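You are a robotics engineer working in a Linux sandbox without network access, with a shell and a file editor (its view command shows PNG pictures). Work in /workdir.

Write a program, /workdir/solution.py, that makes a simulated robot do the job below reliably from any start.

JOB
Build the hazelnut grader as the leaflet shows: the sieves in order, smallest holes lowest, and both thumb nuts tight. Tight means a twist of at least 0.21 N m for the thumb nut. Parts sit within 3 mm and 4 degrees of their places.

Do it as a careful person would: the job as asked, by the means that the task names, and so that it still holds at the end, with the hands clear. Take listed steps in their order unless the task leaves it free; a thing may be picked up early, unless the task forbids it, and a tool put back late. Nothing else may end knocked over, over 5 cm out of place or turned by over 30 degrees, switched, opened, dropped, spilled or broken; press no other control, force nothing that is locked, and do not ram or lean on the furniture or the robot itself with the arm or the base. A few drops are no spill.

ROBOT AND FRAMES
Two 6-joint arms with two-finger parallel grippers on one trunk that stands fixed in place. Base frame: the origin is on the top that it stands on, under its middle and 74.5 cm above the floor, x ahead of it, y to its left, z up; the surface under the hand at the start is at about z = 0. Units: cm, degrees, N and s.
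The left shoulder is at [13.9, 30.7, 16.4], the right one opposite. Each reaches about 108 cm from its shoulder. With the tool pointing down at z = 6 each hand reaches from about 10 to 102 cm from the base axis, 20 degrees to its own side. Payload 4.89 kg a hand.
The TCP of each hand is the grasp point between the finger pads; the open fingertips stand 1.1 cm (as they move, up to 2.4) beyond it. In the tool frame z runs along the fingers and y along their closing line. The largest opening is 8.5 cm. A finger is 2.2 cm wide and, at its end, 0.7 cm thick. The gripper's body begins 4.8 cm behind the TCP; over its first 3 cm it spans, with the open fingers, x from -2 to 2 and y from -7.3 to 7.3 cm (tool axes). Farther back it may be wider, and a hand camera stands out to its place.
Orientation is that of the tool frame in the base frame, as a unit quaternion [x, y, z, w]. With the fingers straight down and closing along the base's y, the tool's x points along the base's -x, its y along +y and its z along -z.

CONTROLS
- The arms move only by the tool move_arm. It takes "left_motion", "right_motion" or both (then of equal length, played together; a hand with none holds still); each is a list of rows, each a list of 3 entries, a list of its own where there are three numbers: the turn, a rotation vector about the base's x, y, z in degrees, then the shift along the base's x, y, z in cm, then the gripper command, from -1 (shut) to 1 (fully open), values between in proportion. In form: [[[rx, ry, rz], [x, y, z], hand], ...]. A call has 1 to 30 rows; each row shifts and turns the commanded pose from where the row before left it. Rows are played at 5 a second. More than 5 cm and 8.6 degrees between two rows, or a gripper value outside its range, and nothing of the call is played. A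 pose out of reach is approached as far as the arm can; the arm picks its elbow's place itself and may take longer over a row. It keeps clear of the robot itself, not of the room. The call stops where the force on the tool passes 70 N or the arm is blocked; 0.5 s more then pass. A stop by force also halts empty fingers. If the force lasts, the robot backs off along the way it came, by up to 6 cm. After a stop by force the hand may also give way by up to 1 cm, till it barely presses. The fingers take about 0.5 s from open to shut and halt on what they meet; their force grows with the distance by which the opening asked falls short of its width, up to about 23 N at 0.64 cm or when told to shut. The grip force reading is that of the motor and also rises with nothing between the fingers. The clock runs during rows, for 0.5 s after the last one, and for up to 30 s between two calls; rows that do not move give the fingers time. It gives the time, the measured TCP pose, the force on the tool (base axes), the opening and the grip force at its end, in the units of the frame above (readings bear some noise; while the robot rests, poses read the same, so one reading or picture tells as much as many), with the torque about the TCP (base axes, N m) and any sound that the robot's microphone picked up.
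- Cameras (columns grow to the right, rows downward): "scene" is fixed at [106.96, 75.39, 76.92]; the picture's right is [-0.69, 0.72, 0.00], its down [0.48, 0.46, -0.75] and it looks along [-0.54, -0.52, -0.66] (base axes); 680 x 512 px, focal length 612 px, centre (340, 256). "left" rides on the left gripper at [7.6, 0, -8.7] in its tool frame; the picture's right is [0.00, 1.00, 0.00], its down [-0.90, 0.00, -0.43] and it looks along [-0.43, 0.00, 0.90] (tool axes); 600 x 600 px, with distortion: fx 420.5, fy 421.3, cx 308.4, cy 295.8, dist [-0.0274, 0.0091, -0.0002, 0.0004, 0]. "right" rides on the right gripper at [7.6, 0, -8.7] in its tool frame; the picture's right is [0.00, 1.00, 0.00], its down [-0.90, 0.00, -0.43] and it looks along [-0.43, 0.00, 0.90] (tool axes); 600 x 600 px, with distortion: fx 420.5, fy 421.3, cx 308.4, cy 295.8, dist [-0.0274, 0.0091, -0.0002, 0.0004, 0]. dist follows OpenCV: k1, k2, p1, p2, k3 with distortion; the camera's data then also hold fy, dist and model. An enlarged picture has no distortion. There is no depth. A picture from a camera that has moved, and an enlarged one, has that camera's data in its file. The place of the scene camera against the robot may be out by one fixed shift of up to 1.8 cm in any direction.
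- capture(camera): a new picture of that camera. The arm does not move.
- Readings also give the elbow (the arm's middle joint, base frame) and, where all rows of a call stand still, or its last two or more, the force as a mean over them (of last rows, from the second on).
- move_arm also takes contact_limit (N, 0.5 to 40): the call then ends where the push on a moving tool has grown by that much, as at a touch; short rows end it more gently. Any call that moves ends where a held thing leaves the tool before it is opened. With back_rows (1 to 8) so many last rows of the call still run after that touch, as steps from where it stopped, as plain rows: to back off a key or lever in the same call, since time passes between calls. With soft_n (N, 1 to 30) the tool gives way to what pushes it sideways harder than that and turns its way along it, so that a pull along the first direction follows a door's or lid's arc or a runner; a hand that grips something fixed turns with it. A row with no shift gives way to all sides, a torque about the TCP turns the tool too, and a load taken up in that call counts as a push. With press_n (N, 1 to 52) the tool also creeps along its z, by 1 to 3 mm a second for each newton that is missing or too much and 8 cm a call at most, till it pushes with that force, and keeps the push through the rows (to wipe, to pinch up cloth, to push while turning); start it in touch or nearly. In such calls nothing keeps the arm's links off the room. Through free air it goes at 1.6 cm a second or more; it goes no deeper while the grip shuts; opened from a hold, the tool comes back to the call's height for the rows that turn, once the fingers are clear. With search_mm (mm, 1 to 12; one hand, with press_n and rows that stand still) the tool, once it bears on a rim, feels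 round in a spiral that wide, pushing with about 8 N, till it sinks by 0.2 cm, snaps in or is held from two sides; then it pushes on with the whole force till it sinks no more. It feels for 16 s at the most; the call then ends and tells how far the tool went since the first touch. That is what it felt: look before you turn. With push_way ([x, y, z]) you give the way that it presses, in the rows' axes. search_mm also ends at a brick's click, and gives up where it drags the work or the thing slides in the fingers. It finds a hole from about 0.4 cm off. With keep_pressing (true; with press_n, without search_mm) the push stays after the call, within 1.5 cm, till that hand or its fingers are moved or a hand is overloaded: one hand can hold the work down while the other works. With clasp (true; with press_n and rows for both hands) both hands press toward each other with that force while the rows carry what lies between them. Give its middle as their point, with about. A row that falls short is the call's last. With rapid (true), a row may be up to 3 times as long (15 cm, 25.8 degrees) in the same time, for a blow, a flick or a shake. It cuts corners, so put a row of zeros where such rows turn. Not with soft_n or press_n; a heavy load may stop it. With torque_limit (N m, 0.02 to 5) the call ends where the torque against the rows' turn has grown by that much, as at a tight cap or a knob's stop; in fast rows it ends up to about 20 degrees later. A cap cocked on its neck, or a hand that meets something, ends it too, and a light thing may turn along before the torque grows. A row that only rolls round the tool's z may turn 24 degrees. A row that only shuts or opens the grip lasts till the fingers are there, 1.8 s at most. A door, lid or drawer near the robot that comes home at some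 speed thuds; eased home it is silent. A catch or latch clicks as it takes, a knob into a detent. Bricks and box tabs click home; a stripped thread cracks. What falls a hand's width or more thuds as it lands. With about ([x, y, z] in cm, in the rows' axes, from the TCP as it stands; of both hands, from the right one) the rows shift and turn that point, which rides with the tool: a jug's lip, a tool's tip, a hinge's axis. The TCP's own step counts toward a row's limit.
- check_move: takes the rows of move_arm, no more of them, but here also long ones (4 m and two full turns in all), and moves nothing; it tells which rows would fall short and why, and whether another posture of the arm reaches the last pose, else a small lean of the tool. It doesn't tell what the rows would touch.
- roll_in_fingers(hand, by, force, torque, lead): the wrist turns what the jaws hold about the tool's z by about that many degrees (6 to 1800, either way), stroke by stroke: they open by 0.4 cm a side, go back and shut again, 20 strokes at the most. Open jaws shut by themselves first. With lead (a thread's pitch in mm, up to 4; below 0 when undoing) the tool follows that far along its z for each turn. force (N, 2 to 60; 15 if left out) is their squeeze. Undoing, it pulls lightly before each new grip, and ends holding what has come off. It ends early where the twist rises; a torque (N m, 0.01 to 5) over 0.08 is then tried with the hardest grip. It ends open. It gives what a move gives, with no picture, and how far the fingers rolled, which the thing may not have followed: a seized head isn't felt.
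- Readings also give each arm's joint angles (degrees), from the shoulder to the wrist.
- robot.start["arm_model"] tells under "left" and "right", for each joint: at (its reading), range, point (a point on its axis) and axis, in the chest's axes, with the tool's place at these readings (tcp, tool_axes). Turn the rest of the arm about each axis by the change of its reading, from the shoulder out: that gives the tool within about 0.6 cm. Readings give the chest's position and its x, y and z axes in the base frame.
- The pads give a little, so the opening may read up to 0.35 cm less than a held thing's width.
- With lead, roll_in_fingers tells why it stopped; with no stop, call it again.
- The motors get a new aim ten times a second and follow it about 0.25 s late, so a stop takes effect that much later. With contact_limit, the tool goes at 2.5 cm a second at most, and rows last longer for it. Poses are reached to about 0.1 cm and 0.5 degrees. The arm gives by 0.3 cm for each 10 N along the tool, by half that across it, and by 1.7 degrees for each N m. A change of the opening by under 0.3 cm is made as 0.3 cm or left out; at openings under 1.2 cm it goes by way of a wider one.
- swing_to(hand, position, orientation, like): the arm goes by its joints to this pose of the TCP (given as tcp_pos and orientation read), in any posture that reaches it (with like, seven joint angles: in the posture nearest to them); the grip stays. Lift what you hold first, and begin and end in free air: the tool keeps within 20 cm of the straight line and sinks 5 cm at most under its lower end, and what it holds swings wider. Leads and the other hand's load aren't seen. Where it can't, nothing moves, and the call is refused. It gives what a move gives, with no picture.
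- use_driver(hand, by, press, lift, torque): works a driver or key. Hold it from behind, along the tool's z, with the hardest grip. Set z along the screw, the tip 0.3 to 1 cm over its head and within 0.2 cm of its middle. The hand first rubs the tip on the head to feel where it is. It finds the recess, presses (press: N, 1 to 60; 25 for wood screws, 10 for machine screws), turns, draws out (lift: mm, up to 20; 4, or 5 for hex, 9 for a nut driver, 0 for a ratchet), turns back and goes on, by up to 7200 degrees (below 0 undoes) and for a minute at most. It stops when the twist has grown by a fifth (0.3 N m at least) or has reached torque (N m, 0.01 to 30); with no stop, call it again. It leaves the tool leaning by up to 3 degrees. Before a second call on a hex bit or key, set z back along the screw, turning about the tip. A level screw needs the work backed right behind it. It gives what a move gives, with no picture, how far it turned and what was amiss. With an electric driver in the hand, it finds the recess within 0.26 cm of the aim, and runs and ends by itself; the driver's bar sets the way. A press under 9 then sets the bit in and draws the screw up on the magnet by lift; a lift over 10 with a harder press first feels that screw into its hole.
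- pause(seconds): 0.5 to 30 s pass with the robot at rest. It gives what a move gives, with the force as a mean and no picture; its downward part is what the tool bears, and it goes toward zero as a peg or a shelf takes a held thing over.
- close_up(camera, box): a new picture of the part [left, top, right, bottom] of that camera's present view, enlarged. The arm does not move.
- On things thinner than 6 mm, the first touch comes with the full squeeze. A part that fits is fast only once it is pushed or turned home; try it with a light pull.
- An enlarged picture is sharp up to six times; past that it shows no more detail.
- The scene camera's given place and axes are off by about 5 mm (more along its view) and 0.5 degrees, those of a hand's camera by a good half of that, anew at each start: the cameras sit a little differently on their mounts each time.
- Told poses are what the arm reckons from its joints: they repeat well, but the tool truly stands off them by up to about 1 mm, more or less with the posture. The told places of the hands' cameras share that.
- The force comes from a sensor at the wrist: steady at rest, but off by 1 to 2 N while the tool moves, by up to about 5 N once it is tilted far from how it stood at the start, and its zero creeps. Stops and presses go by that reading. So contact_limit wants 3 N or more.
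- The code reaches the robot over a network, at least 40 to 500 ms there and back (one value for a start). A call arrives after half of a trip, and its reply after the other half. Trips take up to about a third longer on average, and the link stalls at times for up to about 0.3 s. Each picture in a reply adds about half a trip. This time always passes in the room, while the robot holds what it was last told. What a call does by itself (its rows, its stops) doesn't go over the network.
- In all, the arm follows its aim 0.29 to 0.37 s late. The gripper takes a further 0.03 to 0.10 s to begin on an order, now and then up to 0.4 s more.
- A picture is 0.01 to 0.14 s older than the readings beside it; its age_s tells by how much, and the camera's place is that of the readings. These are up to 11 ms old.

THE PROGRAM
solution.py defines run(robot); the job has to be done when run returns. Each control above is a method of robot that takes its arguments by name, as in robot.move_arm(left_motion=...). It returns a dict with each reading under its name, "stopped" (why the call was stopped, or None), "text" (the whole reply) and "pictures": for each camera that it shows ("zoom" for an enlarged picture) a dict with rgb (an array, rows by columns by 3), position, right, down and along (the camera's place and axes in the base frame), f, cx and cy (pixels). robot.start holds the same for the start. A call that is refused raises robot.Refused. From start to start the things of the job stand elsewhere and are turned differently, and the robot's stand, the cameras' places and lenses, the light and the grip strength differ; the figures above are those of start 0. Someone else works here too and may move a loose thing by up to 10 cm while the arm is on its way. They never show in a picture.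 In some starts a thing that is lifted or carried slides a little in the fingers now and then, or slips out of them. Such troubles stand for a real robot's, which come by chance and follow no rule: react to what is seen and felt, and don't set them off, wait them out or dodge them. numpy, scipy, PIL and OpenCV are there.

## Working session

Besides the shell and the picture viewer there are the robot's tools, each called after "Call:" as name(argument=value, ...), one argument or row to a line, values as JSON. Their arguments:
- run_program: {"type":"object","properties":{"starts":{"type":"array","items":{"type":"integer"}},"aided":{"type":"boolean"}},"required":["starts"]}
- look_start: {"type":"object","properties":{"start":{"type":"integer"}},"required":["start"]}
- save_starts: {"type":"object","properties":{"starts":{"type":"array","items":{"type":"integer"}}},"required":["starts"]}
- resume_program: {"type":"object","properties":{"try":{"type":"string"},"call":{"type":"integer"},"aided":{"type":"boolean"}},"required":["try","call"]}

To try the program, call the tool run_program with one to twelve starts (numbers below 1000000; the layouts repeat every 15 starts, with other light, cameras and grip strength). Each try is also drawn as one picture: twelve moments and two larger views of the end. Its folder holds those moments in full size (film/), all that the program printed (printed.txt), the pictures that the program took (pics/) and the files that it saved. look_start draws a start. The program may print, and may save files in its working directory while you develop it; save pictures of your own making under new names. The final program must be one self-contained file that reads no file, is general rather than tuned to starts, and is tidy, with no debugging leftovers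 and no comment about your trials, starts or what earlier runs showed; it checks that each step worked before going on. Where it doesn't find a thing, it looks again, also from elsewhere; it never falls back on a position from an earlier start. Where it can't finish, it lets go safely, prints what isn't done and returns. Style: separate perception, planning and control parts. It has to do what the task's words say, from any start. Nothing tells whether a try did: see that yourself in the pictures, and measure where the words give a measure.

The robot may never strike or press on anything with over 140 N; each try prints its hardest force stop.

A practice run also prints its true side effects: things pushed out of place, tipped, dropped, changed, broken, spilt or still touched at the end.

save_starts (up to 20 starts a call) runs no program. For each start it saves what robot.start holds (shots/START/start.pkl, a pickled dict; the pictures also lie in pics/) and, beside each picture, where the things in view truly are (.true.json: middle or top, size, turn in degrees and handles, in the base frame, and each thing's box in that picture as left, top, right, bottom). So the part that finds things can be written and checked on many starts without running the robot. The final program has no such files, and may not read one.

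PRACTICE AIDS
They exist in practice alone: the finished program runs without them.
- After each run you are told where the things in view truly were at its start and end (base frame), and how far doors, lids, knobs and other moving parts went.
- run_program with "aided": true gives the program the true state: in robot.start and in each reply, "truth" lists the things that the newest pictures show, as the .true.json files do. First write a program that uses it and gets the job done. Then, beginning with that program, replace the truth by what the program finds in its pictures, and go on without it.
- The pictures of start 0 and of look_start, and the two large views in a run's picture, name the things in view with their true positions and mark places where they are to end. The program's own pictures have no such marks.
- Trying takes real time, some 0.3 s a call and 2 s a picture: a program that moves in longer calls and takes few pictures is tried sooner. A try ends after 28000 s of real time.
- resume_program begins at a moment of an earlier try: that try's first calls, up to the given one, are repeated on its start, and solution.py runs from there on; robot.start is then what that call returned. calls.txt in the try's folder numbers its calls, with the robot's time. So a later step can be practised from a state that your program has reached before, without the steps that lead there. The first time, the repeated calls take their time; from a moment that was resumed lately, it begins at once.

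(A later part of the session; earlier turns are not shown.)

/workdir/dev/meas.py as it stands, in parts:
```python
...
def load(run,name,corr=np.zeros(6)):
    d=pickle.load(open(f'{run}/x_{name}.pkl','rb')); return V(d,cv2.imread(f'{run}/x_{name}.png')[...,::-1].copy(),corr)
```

```bash
cd /workdir && ls runs/*/ | head -120; cat shots/0/pics/*left*.true.json | head -c 3500; ls shots/0 shots/0/pics; cat dev/t4.py; cat dev/t3.py
```

```text
runs/002_start1/:
calls.txt
film
film.png
pics
printed.txt
solution.py
x_leaf.png
x_leaf_a.png
x_leaf_b.png
x_leaf_c.png
x_leaf_d.png
x_lz.png
x_sieves.png
x_small.png
x_stand.png

runs/003_start1/:
calls.txt
film
film.png
pics
printed.txt
solution.py
x_bar.pkl
x_bar.png
x_buf.pkl
x_buf.png
x_bufz.pkl
x_bufz.png
x_closed.pkl
x_closed.png
x_lid.pkl
x_lid.png
x_nut.pkl
x_nut.png
x_r0.pkl
x_r0.png
x_red.pkl
x_red.png
x_s0.pkl
x_s0.png
x_s90.pkl
x_s90.png
x_sm90.pkl
x_sm90.png
x_tip.pkl
x_tip.png
x_tipz.pkl
x_tipz.png
x_wash.pkl
x_wash.png
x_washz.pkl
x_washz.png

runs/004_start13/:
calls.txt
film
film.png
pics
printed.txt
solution.py
x_atpan.pkl
x_atpan.png
x_atyel.pkl
x_atyel.png
x_grip.pkl
x_grip.png
x_heldpan.pkl
x_heldpan.png
x_heldpan_s.pkl
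x_heldpan_s.png
x_heldyel.pkl
x_heldyel.png
x_inpan.pkl
x_inpan.png
x_inpan_s.pkl
x_inpan_s.png
x_inring.pkl
x_inring.png
x_inring_s.pkl
x_inring_s.png
x_lid.pkl
x_lid.png
x_overpan.pkl
x_overpan.png
x_overring.pkl
x_overring.png
x_overring_s.pkl
x_overring_s.png
x_pan.pkl
x_pan.png
x_panplaced.pkl
x_panplaced.png
x_prepan.pkl
x_prepan.png
x_preyel.pkl
x_preyel.png
x_ring.pkl
x_ring.png
x_under.pkl
x_under.png
x_wash.pkl
x_wash.png
x_yel.pkl
x_yel.png
x_yelplaced.pkl
x_yelplaced.png

runs/005_start2/:
calls.txt
film
film.png
pics
printed.txt
solution.py
x_full0.pkl
x_full0.png
x_full1.pkl
x_full1.png
{"time_s": 0.0, "things": [{"name": "sieve stand", "centre": [45.9, 15.5, 13.0], "size": [20.0, 12.8, 26.1], "yaw": 90.0, "tilt": 0, "foot_top_z": [0.0, 26.1], "box": [-3, 171, 32, 290]}, {"name": "catch pan", "centre": [60.4, -4.4, 2.3], "size": [10.0, 10.0, 2.9], "yaw": 92.0, "tilt": 0, "foot_top_z": [0.8, 3.7]}, {"name": "sieve", "centre": [38.4, -5.2, 2.3], "size": [10.0, 10.0, 2.9], "yaw": 92.0, "tilt": 0, "foot_top_z": [0.8, 3.7]}, {"name": "sieve", "centre": [50.9, 33.5, 2.3], "size": [10.0, 10.0, 2.9], "yaw": 90.0, "tilt": 0, "foot_top_z": [0.8, 3.7], "box": [38, 225, 160, 335]}, {"name": "sieve", "centre": [61.2, -26.4, 2.3], "size": [10.0, 10.0, 2.9], "yaw": 92.0, "tilt": 0, "foot_top_z": [0.8, 3.7]}, {"name": "sieve", "centre": [37.9, 47.0, 2.3], "size": [10.0, 10.0, 2.9], "yaw": 90.0, "tilt": 0, "foot_top_z": [0.8, 3.7], "box": [170, 51, 303, 194]}, {"name": "sieve", "centre": [39.2, -27.2, 2.3], "size": [10.0, 10.0, 2.9], "yaw": 92.0, "tilt": 0, "foot_top_z": [0.8, 3.7]}, {"name": "sieve", "centre": [49.8, -15.8, 2.3], "size": [10.0, 10.0, 2.9], "yaw": 92.0, "tilt": 0, "foot_top_z": [0.8, 3.7]}, {"name": "sieve", "centre": [50.9, 47.0, 2.3], "size": [10.0, 10.0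, 2.9], "yaw": 90.0, "tilt": 0, "foot_top_z": [0.8, 3.7], "box": [191, 223, 304, 334]}, {"name": "sieve lid", "centre": [37.9, 33.5, 2.2], "size": [10.0, 10.0, 2.7], "yaw": 90.0, "tilt": 0, "foot_top_z": [0.8, 3.5], "box": [6, 55, 137, 191]}, {"name": "clamp bar", "centre": [42.9, 58.0, 1.3], "size": [18.4, 2.2, 1.0], "yaw": -180.0, "tilt": 0, "foot_top_z": [0.8, 1.8], "box": [355, 66, 398, 289]}, {"name": "rubber buffer", "centre": [56.4, 58.0, 1.4], "size": [2.0, 2.0, 1.1], "yaw": 90.0, "tilt": 0, "foot_top_z": [0.8, 1.9], "box": [355, 315, 376, 338]}, {"name": "washer", "centre": [62.9, 46.5, 1.7], "size": [1.6, 1.6, 0.2], "yaw": 90.0, "tilt": 0, "foot_top_z": [1.6, 1.8], "box": [245, 376, 261, 389]}, {"name": "rubber buffer", "centre": [62.4, 58.0, 1.4], "size": [2.0, 2.0, 1.1], "yaw": 90.0, "tilt": 0, "foot_top_z": [0.8, 1.9], "box": [352, 366, 372, 387]}, {"name": "washer", "centre": [62.9, 51.0, 1.7], "size": [1.6, 1.6, 0.2], "yaw": 90.0, "tilt": 0, "foot_top_z": [1.6, 1.8], "box": [288, 376, 303, 389]}, {"name": "thumb nut", "centre": [61.9, 31.5, 1.5], "size": [2.8, 2.8, 1.4], "yaw": 90.0, "tilt": 0, "foot_top_z": [0.8, 2.2], "box": [93, 361, 122, 388]}]}shots/0:
pics
start.pkl

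shots/0/pics:
000_left.json
000_left.png
000_left.true.json
000_right.json
000_right.png
000_right.true.json
000_scene.json
000_scene.png
000_scene.true.json
from h import *
corr=np.load('../tmp/corr5.npy'); V=lambda n:xview('006_start5',n,5,corr)
ims=[]
def T(n,outline,p,yaw=0,rng=(.6,.6,0,0,0,0),step=.1,sp=(1,1,1,0,0,0),lever=5,show=True):
    vs=[V(k) for k in n.split()]; t=time.time(); f=locate(vs,outline,upright(p,yaw),rng,step,sp,lever=lever)
    print(n,desc(f),'grain %.1f'%vs[0].grain,'%.2fs'%(time.time()-t))
    if show: ims.append(draw(vs[0],[(outline,f.frame)]))
T('red_12_0',sieve_outline,(50.9,47,3.7)); T('red_32_90',sieve_outline,(50.9,47,3.7),sp=(1,1,1,5,5,0),show=False)
T('lid0',lid_outline,(37.9,33.5,3.5)); T('lid1',lid_outline,(37.9,33.5,3.5),show=False)
for k in '123': T('bar'+k,bar_outline,(42.9,58,1.8),0,(.6,.6,0,0,0,3),sp=(1,1,1,0,0,5),show=k=='3')
for k in ('0','90'):
    T('buf_'+k,buffer_outline,(56.4,58,1.9),step=.05,show=k=='0'); T('wash_'+k,washer_outline,(62.9,51,1.8),step=.05,show=k=='0'); T('nut_'+k,nut_outline,(61.9,38.5,2.2),0,(.6,.6,0,0,0,15),step=.07,sp=(1,1,1,0,0,20),lever=1,show=k=='0')
for k in range(5): T(f'post{k}',post_outline,(45.9,23.3,26.1),step=.05,sp=(1,1,0,0,0,0),show=k==1)
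T('post1 post2',post_outline,(45.9,23.3,26.1),step=.05,show=False)
for k in range(3): T(f'stand{k}',stand_outline,(45.9,15.5,0),90,(.6,.6,0,0,0,3),.2,(1,1,1,0,0,5),show=k==0)
for w in (8.5,4,2.8,0): ims.append(draw(V(f'fing{w}'),[]))
sheet(ims,4,'../tmp/m.png',480)
from t2 import *
run='../runs/006_start5'
names=[f'red_{z}_{y}' for z in (32,12) for y in (0,-90,90)]
vs=[load(run,n) for n in names]
A=np.linspace(0,2*np.pi,180,endpoint=False)
def far(v,c,th=0.15,near=False):
    d=np.array(c[:2])-v.C[:2]; D=np.linalg.norm(d); cosv=(np.cos(A)*d[0]+np.sin(A)*d[1])
    facing=-cosv-5   # (P-c).(C-P)/r
    return A[facing>0.8] if near else A[facing<0]
# x: corr(6), c(2), rout(fixed 5), plate r, plate z
x=np.r_[np.zeros(6),50.9,47,4.4,1.2]
for w in (20,10,5,3):
    E=[]
    for v in vs:
        v.set(x[:6]); E.append((v,0,*edges(v,x[6:8],5.0,3.7,w,far(v,x[6:8]),1))); E.append((v,1,*edges(v,x[6:8],x[8],x[9],w,A,-1)))
    def f(y):
        out=[]
        for v,k,a,q,n in E:
            v.set(y[:6]); out.append(((v.proj(circ(y[6:8],*((5,3.7) if k==0 else y[8:10]),a))-q)*n).sum(1))
        return np.r_[np.concatenate(out),y[:3]/.3*.5,y[3:6]/.005*.5]
    o=least_squares(f,x,loss='cauchy',f_scale=.7,x_scale=np.r_[[1]*3,[.03]*3,[1]*4]); x=o.x
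    print(x.round(4),np.median(abs(o.fun)),len(o.fun))
np.save('../tmp/corr5.npy',x[:6]); corr=x[:6]
for v in vs:
    v.set(corr); print(fit([v],x[6:8],5,3.7,(4,2),1,a=far(v,x[6:8])),fit([v],x[6:8],x[8],x[9],(4,2),-1),fit([v],x[6:8],4.7,3.7,(4,2),0,a=far(v,x[6:8])))
L=lambda *n:[load(run,k,corr) for k in n]
print('ring out',fit(L('ring0','ring1','ring2'),(45.9,15.5),5.48,2.3,(6,3,2),-1,True),'in',fit(L('ring0','ring1','ring2'),(45.9,15.5),4.7,2.3,(6,3,2),1,True))
print('lid',fit(L('lid0','lid1'),(37.9,33.5),5,1.7,(10,5,2),0,True))
for v in L('lid0','lid1'): prof(v,(37.9,33.5),3.5,2.4,100,v.d['name'])
print('wash',fit(L('wash_0','wash_90'),(62.9,51),.8,1.8,(10,5,2),0,True),fit(L('wash_0','wash_90'),(62.9,51),.42,1.8,(10,5,2),0,True))
print('buf',fit(L('buf_0','buf_90'),(56.4,58),1,1.9,(10,5,2),0,True),fit(L('buf_0','buf_90'),(56.4,58),.45,1.9,(10,5,2),0,True))
print('nut',fit(L('nut_0','nut_90'),(61.9,38.5),.4,2.2,(20,10,5,2),0,True))
print('barhole',fit(L('bar1','bar2','bar3'),(50.7,58),.48,1.8,(5,3,2),1,True),fit(L('bar1','bar2','bar3'),(35.1,58),.48,1.8,(5,3,2),1,True),fit(L('barh'),(50.7,58),.48,1.8,(10,5,3,2),1))
P=L(*[f'post{i}' for i in range(5)])
print('tip',fit(P,(45.9,23.3),.3,26.1,(16,8,4,2),-1,True),'shoulder',fit(P,(45.9,23.3),.65,21.7,(16,8,4,2),-1,True))
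prof(L('nut_0')[0],(61.9,38.5),2.2,1.6,150,'n'); prof(P[0],(45.9,23.3),26.1,1.2,200,'p'); prof(L('stand0')[0],(45.9,15.5),1.7,12,20,'s'); prof(L('wash_0')[0],(62.9,51),1.6,2.4,100,'w')
```

View /workdir/start0/pics/000_scene.png

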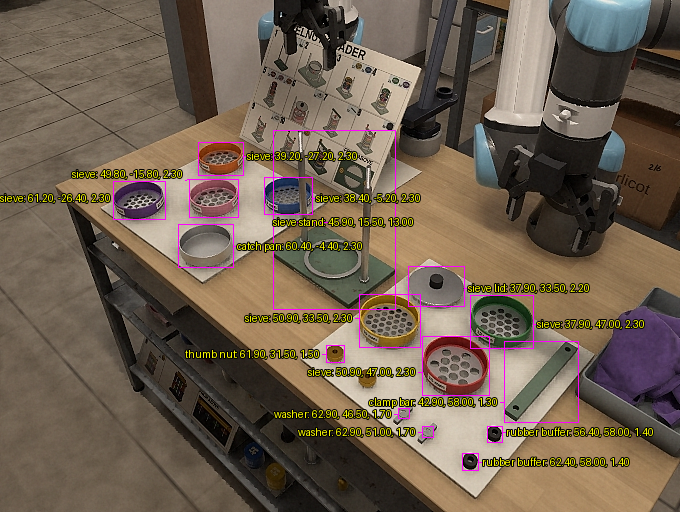

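```bash
cd /workdir && ls runs/005_start2 runs/006_start5 | grep png | tr '\n' ' '; cat dev/mont.py; python dev/mont.py tmp/m.png 2 700 runs/002_start1/x_leaf_a.png runs/002_start1/x_leaf_b.png runs/002_start1/x_leaf_c.png runs/002_start1/x_leaf_d.png; python dev/mont.py tmp/m2.png 4 450 runs/004_start13/x_{prepan,atpan,heldpan,overring,heldyel,overpan,panplaced,yelplaced}.png
```

```text
film.png x_full0.png x_full1.png x_full2.png x_norm.png film.png x_bar1.png x_bar2.png x_bar3.png x_barh.png x_buf_0.png x_buf_90.png x_fing0.png x_fing1.6.png x_fing2.8.png x_fing4.png x_fing8.5.png x_hand1.png x_hand2.png x_leaf1.png x_leaf2.png x_lid0.png x_lid1.png x_nut_0.png x_nut_90.png x_post0.png x_post1.png x_post2.png x_post3.png x_post4.png x_red_12_-90.png x_red_12_0.png x_red_12_90.png x_red_32_-90.png x_red_32_0.png x_red_32_90.png x_ring0.png x_ring1.png x_ring2.png x_stand0.png x_stand1.png x_stand2.png x_wash_0.png x_wash_90.png import sys,glob
from PIL import Image, ImageDraw
# usage: mont.py out cols size files...
out,cols,size=sys.argv[1],int(sys.argv[2]),int(sys.argv[3]); fs=sys.argv[4:]
rows=(len(fs)+cols-1)//cols
im=Image.new('RGB',(size*cols,size*rows))
for i,f in enumerate(fs):
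    a=Image.open(f).convert('RGB'); s=size/max(a.size); a=a.resize((int(a.width*s),int(a.height*s)),Image.LANCZOS)
    ImageDraw.Draw(a).text((3,3),'/'.join(f.split('/')[-2:]),fill=(255,0,255))
    im.paste(a,(size*(i%cols),size*(i//cols)))
im.save(out)
```

View /workdir/tmp/m.png

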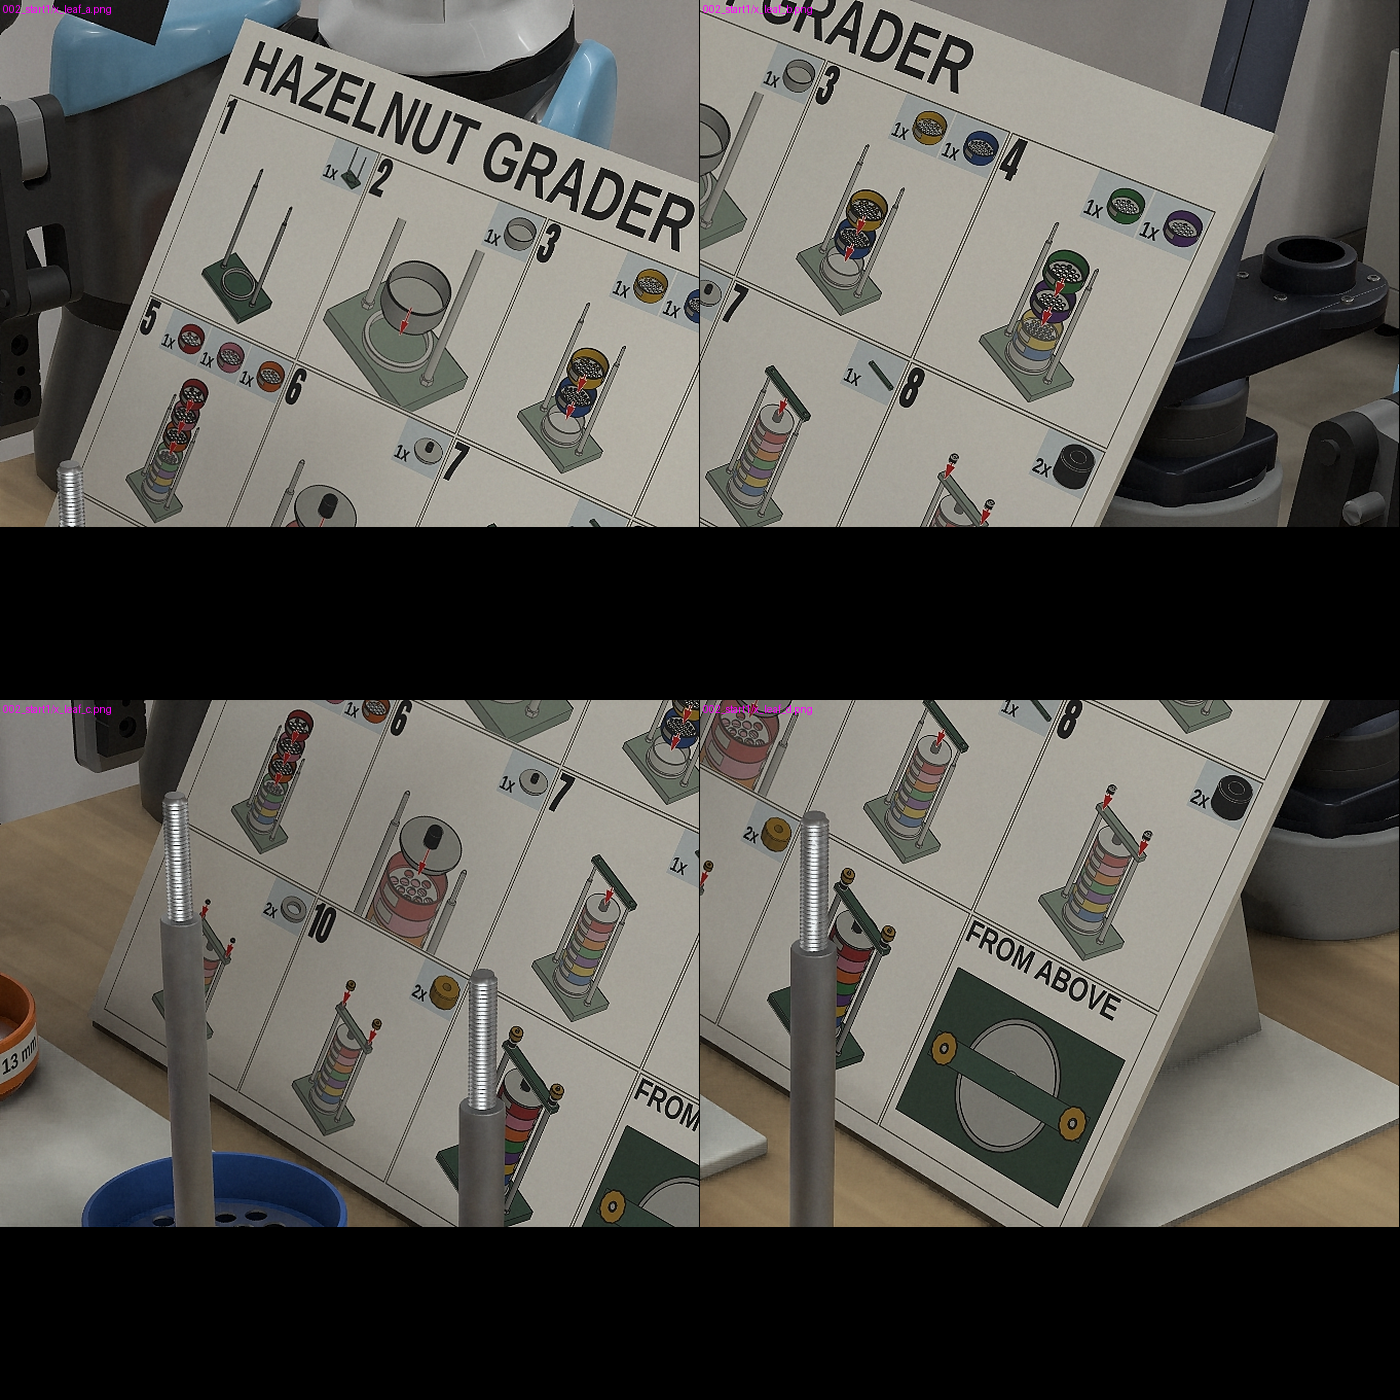

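View /workdir/tmp/m2.png

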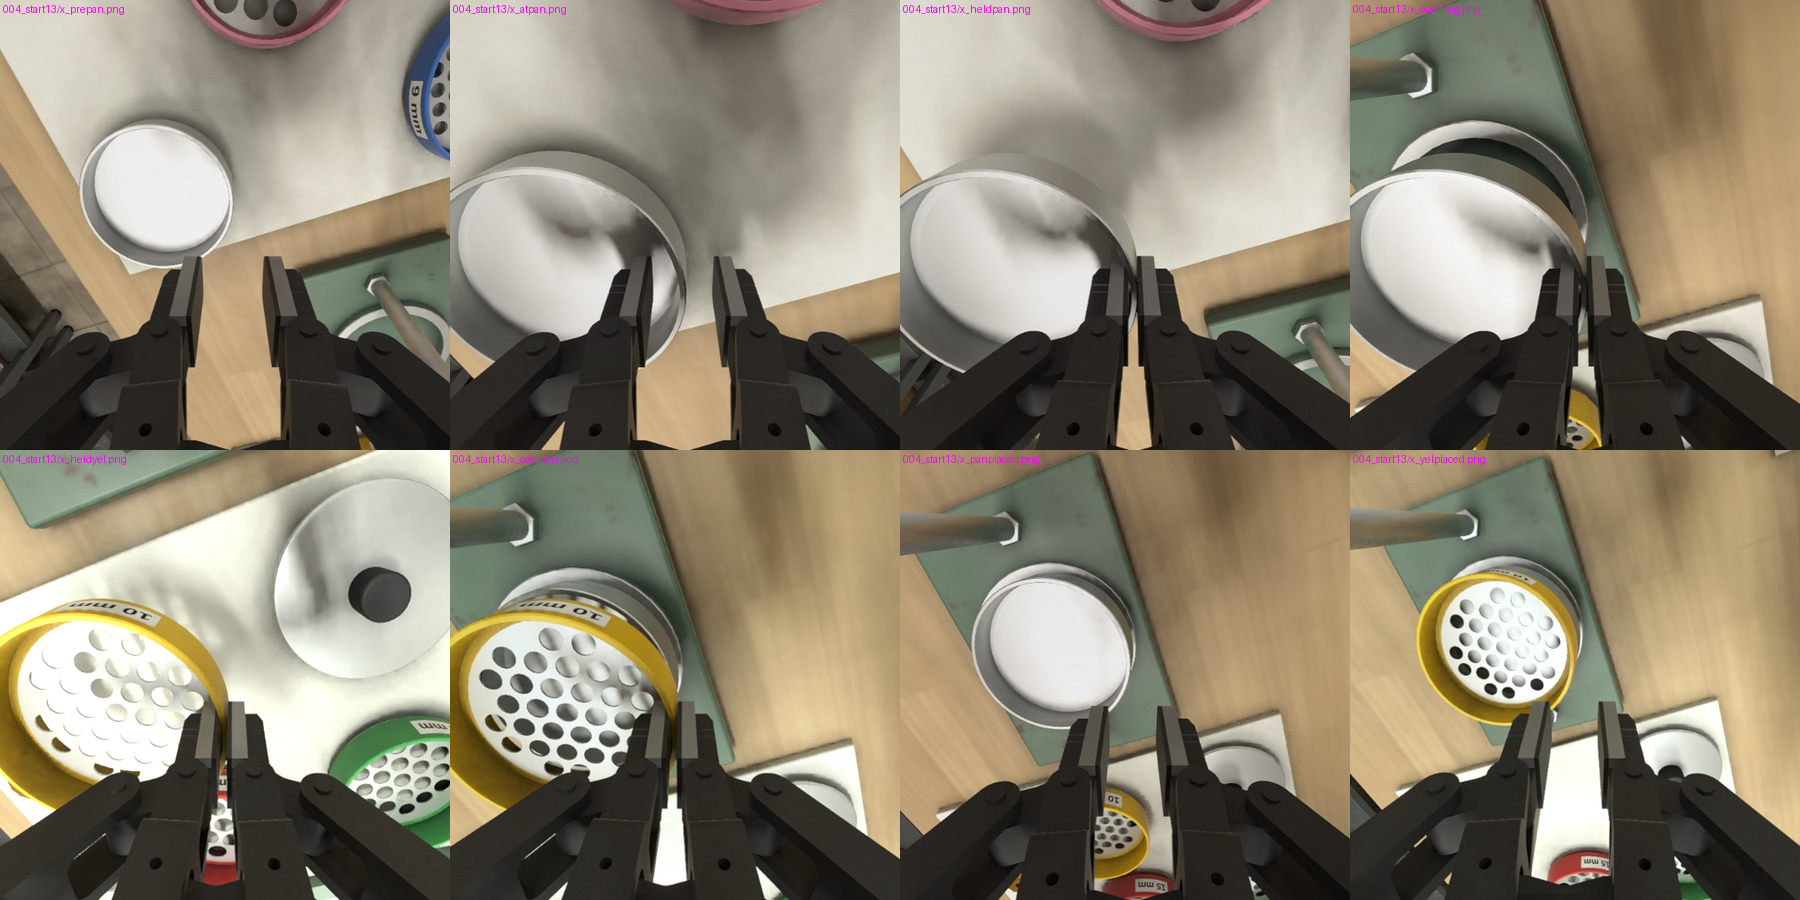

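```bash
cd /workdir && cat dev/tune.py | head -70; cat dev/e3.py | tail -25; python - <<'E'
import pickle,numpy as np
for s in range(15):
    d=pickle.load(open(f'shots/{s}/start.pkl','rb'))
    print(s,d['left_tcp_pos'],np.round(d['left_orientation'],2),d['right_tcp_pos'],np.round(d['right_orientation'],2))
print([k for k in d]); print({k:(v if k!='rgb' else 0) for k,v in d['pictures']['left'].items()})
E
python dev/mont.py tmp/m.png 3 600 runs/005_start2/x_full{0,1,2}.png runs/006_start5/x_{stand0,buf_0,wash_0}.png
```

```text
from h import *
def tune(views,fam,theta,frame,names,freez=True,wins=(.12,.06,.03,.02,.02),yaw=False,perview=False):
    """fam(theta,eye)-> list of (edge, mask)"""
    x=np.r_[frame[:3,3],yaw_of(frame),theta].astype(float); n=len(x)
    free=[0,1]+([2] if freez else [])+([3] if yaw else [])+list(range(4,n))
    def pts(x,v,masks=None):
        F=upright(x[:3],x[3]); es=fam(x[4:],transform(inverse(F),v.place))
        masks=[m for e,m in es] if masks is None else masks
        e=np.concatenate([e[m] for (e,_),m in zip(es,masks)])
        P=transform(F,e[:,0]); px=v.project(P); al=v.project(P+.01*e[:,1]@F[:3,:3].T)-px; al/=np.linalg.norm(al,axis=1,keepdims=True)
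        return px,al[:,::-1]*[1,-1],masks
    for w in wins:
        D=[]
        for v in views:
            px,nn,masks=pts(x,v); off,c=nearest_edges(v,px,nn,max(2,w*v.scale(x[:3]))); ok=v.sees(px)&(c>v.faint)
            D.append((v,masks,px+off[:,None]*nn,nn,ok*np.sqrt(c/(c+3*v.faint))))
        def f(y):
            z=x.copy(); z[free]=y
            return np.r_[np.concatenate([((pts(z,v,m)[0]-q)*nn).sum(1)*wt for v,m,q,nn,wt in D]),(z[4:]-theta)*3]
        o=least_squares(f,x[free],loss='cauchy',f_scale=1.); x[free]=o.x
    print(x[:4],dict(zip(names.split(),x[4:].round(3).tolist())),'res',np.median(abs(o.fun)).round(2))
    return x
ALL=lambda e:(e,np.ones(len(e),bool))
NEAR=lambda e,eye:(e,wall_in_view(e,eye))
FAR=lambda e,eye:(e,~wall_in_view(e,eye))
if __name__=='__main__':
    corr=np.load('../tmp/corr5.npy'); V=lambda s:[xview('006_start5',n,5,corr) for n in s.split()]
    tune(V('buf_0 buf_90'),lambda t,e:[FAR(circle(t[0],0,90),e),ALL(circle(t[1],t[3],40)),NEAR(circle(t[0],-t[2],90),e),ALL(flanks(t[0],-1,-.1,8,e))],[1,.45,1.1,0],upright((56.34,58.05,1.9)),'r hole h zhole')
    tune(V('wash_0 wash_90'),lambda t,e:[ALL(circle(t[0],0,90)),ALL(circle(t[1],0,40)),NEAR(circle(t[0],-t[2],90),e),FAR(circle(t[1],-t[2],40),e)],[.8,.43,.2],upright((62.83,51.05,1.8)),'r hole h')
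    tune(V('nut_0 nut_90'),lambda t,e:[FAR(circle(t[0],-t[1],144,flute=t[2]),e),NEAR(circle(t[0],-t[1],144,flute=t[2]),e),NEAR(circle(t[3],0,144,flute=t[2]),e),ALL(circle(t[4],0,48,flute=t[2])),NEAR(circle(t[0],-t[5],144,flute=t[2]),e)],[1.36,.08,.03,1.29,.43,1.33],upright((61.85,38.56,2.2)),'r zc flute rtop hole zfoot',yaw=True,wins=(.06,.04,.03,.02,.02))
    tune(V('lid0 lid1'),lambda t,e:[FAR(circle(t[0],-t[1],120),e),NEAR(circle(t[0],-t[2],120),e),FAR(circle(t[3],0,60),e),NEAR(circle(t[3],-t[4],60),e),ALL(flanks(t[3],-1.5,-.2,8,e))],[5,1.7,2.0,1.2,1.7],upright((37.8,33.5,3.4)),'R zdisc zfoot r zknobfoot')
    tune(V('post0 post1 post2 post3 post4'),lambda t,e:[ALL(circle(t[0],0,32)),FAR(circle(t[1],-t[2],32),e),ALL(flanks(t[1],-3.9,-.25,24,e)),ALL(flanks(t[3],-9,-4.2,24,e))],[.3,.4,.2,.62],upright((45.84,23.36,26.1)),'tip r zc R')
    tune(V('bar2 bar3 bar1'),lambda t,e:[ALL(np.concatenate([line((a*t[0],-.9,0),(a*t[0],.9,0),8) for a in(-1,1)]+[line((-9,a*t[1],0),(9,a*t[1],0),50) for a in(-1,1)])),ALL(circle(t[2],0,36,t[3])),ALL(circle(t[2],0,36,-t[3]))],[9.2,1.1,.5,7.8],upright((42.83,58.03,1.8)),'L W hole off',yaw=True)
    # fingertip position
    for w in (8.5,4,2.8,1.6,0):
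        v=V(f'fing{w}')[0]; op=pickle.load(open(f'../runs/006_start5/x_fing{w}.pkl','rb'))['read']['left_grip_width']
        out=[]
        for s in(-1,1):
            P=transform(v.tool,[(1.1,s*(op/2+y),fingertip(op)) for y in (.15,.3,.45)]); px=v.project(P)
            off,c=nearest_edges(v,px,np.tile([0.,1],(3,1)),14); out.append(off.round(1))
        q=v.project(transform(v.tool,[(1.1,0,2.3),(1.1,0,2.2),(1.0,0,2.3)]))
        print(op,fingertip(op),out,(q[1:]-q[0])[:,1])
    v=V('stand0')[0]; f=refine([v],stand_outline,upright((45.85,15.56,0),90),(1,1,1,0,0,5),.2)
    im=draw(v,[(stand_outline,f.frame)]); raw=np.clip(v.image,0,255).astype(np.uint8)
    sheet([cv2.resize(i[y:y+120,x:x+120],None,fx=4,fy=4) for i in (im,raw) for x,y in((100,200),(410,200))],4,'../tmp/m.png')
    Z=[0,0,0]; P0=np.array([46.,30,36])
    x.go('right',[48,-22,38],DOWN)
    r=x.go(h,P0,DOWN); show('arrive',r)
    for i in range(4): show('pause',x.call('pause',seconds=.5))
    mv('zero',[(Z,Z)])
    for i in range(6): mv('x+.03',[(Z,[.03,0,0])])
    for i in range(6): mv('x-.03',[(Z,[-.03,0,0])])
    for i in range(3): mv('y+.1',[(Z,[0,.1,0])])
    for i in range(3): mv('y-.1',[(Z,[0,-.1,0])])
    for i in range(6): mv('z-.5',[(Z,[0,0,-.25])]*2)
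    mv('z+3',[(Z,[0,0,3])])
    for i in range(6): mv('z-.5 cl',[(Z,[0,0,-.25])]*2,contact_limit=4)
    mv('z+3',[(Z,[0,0,3])])
    for k in range(3):
        mv('x+10',[(Z,[2.5,0,0])]*4); mv('x-10',[(Z,[-2.5,0,0])]*4); show('pause',x.call('pause',seconds=.5))
    for k in range(2):
        mv('x+10 hold',[(Z,[2.5,0,0])]*4+[(Z,Z)]*3); mv('x-10 hold',[(Z,[-2.5,0,0])]*4+[(Z,Z)]*3); show('pause',x.call('pause',seconds=.5))
    for i in range(4): mv('rx+.15',[([.15,0,0],Z)])
    for i in range(4): mv('rx-.15',[([-.15,0,0],Z)])
    for i in range(3): mv('rz+.2',[([0,0,.2],Z)])
    for i in range(3): mv('rz+20',[([0,0,20],Z)])
    mv('rz-60',[([0,0,-20.2],Z)]*3)
    for i in range(3):
        r=x.snap(h,f'full{i}',[0,0,600,600]); print({k:v for k,v in r['pictures']['zoom'].items() if k!='rgb'})
    x.snap(h,'norm')
0 [43.54, 52.14, 28.7] [ 0.  1. -0. -0.] [38.78, 2.96, 35.63] [ 0.  1. -0.  0.]
1 [51.9, 56.01, 29.24] [0. 1. 0. 0.] [47.48, 0.16, 27.45] [0. 1. 0. 0.]
2 [41.67, 43.31, 33.34] [0. 1. 0. 0.] [47.3, -4.07, 35.68] [0. 1. 0. 0.]
3 [51.02, 51.08, 32.4] [0. 1. 0. 0.] [56.12, -1.6, 33.56] [0. 1. 0. 0.]
4 [44.51, 52.55, 25.68] [0. 1. 0. 0.] [38.75, 2.64, 34.46] [0. 1. 0. 0.]
5 [43.13, 43.22, 35.96] [ 0.  1.  0. -0.] [47.42, 3.0, 28.44] [0. 1. 0. 0.]
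6 [51.82, 56.78, 25.79] [0. 1. 0. 0.] [56.11, -2.42, 32.03] [0. 1. 0. 0.]
7 [44.22, 56.48, 27.33] [0. 1. 0. 0.] [55.88, -4.71, 34.86] [ 0.  1.  0. -0.]
8 [47.98, 57.35, 34.42] [-0.  1.  0.  0.] [38.82, 0.64, 31.59] [0. 1. 0. 0.]
9 [55.22, 53.0, 33.3] [0. 1. 0. 0.] [38.69, -1.75, 36.37] [ 0.  1. -0. -0.]
10 [47.53, 55.21, 28.6] [0. 1. 0. 0.] [38.77, -2.79, 28.08] [0. 1. 0. 0.]
11 [54.65, 49.98, 30.07] [ 0.  1. -0.  0.] [38.66, 4.08, 32.62] [0. 1. 0. 0.]
12 [44.96, 49.02, 27.69] [0. 1. 0. 0.] [47.41, -2.95, 36.45] [0. 1. 0. 0.]
13 [56.27, 50.93, 29.55] [ 0.  1.  0. -0.] [47.23, 4.53, 27.48] [ 0.  1. -0. -0.]
14 [40.72, 50.28, 34.51] [0. 1. 0. 0.] [38.85, 1.54, 34.88] [0. 1. 0. 0.]
['stopped', 'text', 't', 'left_tcp_pos', 'left_orientation', 'left_wrist_force', 'left_torque', 'left_grip_width', 'left_finger_force', 'left_joint angles', 'left_elbow', 'right_tcp_pos', 'right_orientation', 'right_wrist_force', 'right_torque', 'right_grip_width', 'right_finger_force', 'right_joint angles', 'right_elbow', 'chest position', 'chest axes', 'pictures', 'arm_model']
{'position': array([33.08, 50.24, 43.14]), 'right': array([-4.e-04,  1.e+00,  9.e-04]), 'down': array([ 9.023e-01, -1.000e-04,  4.312e-01]), 'along': array([ 4.312e-01,  9.000e-04, -9.023e-01]), 'f': 420.5, 'cx': 308.4, 'cy': 295.8, 'fy': 421.3, 'dist': array([-0.0274,  0.0091, -0.0002,  0.0004,  0.    ]), 'model': 'radial', 'age_s': 0.047, 'rgb': 0}
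```

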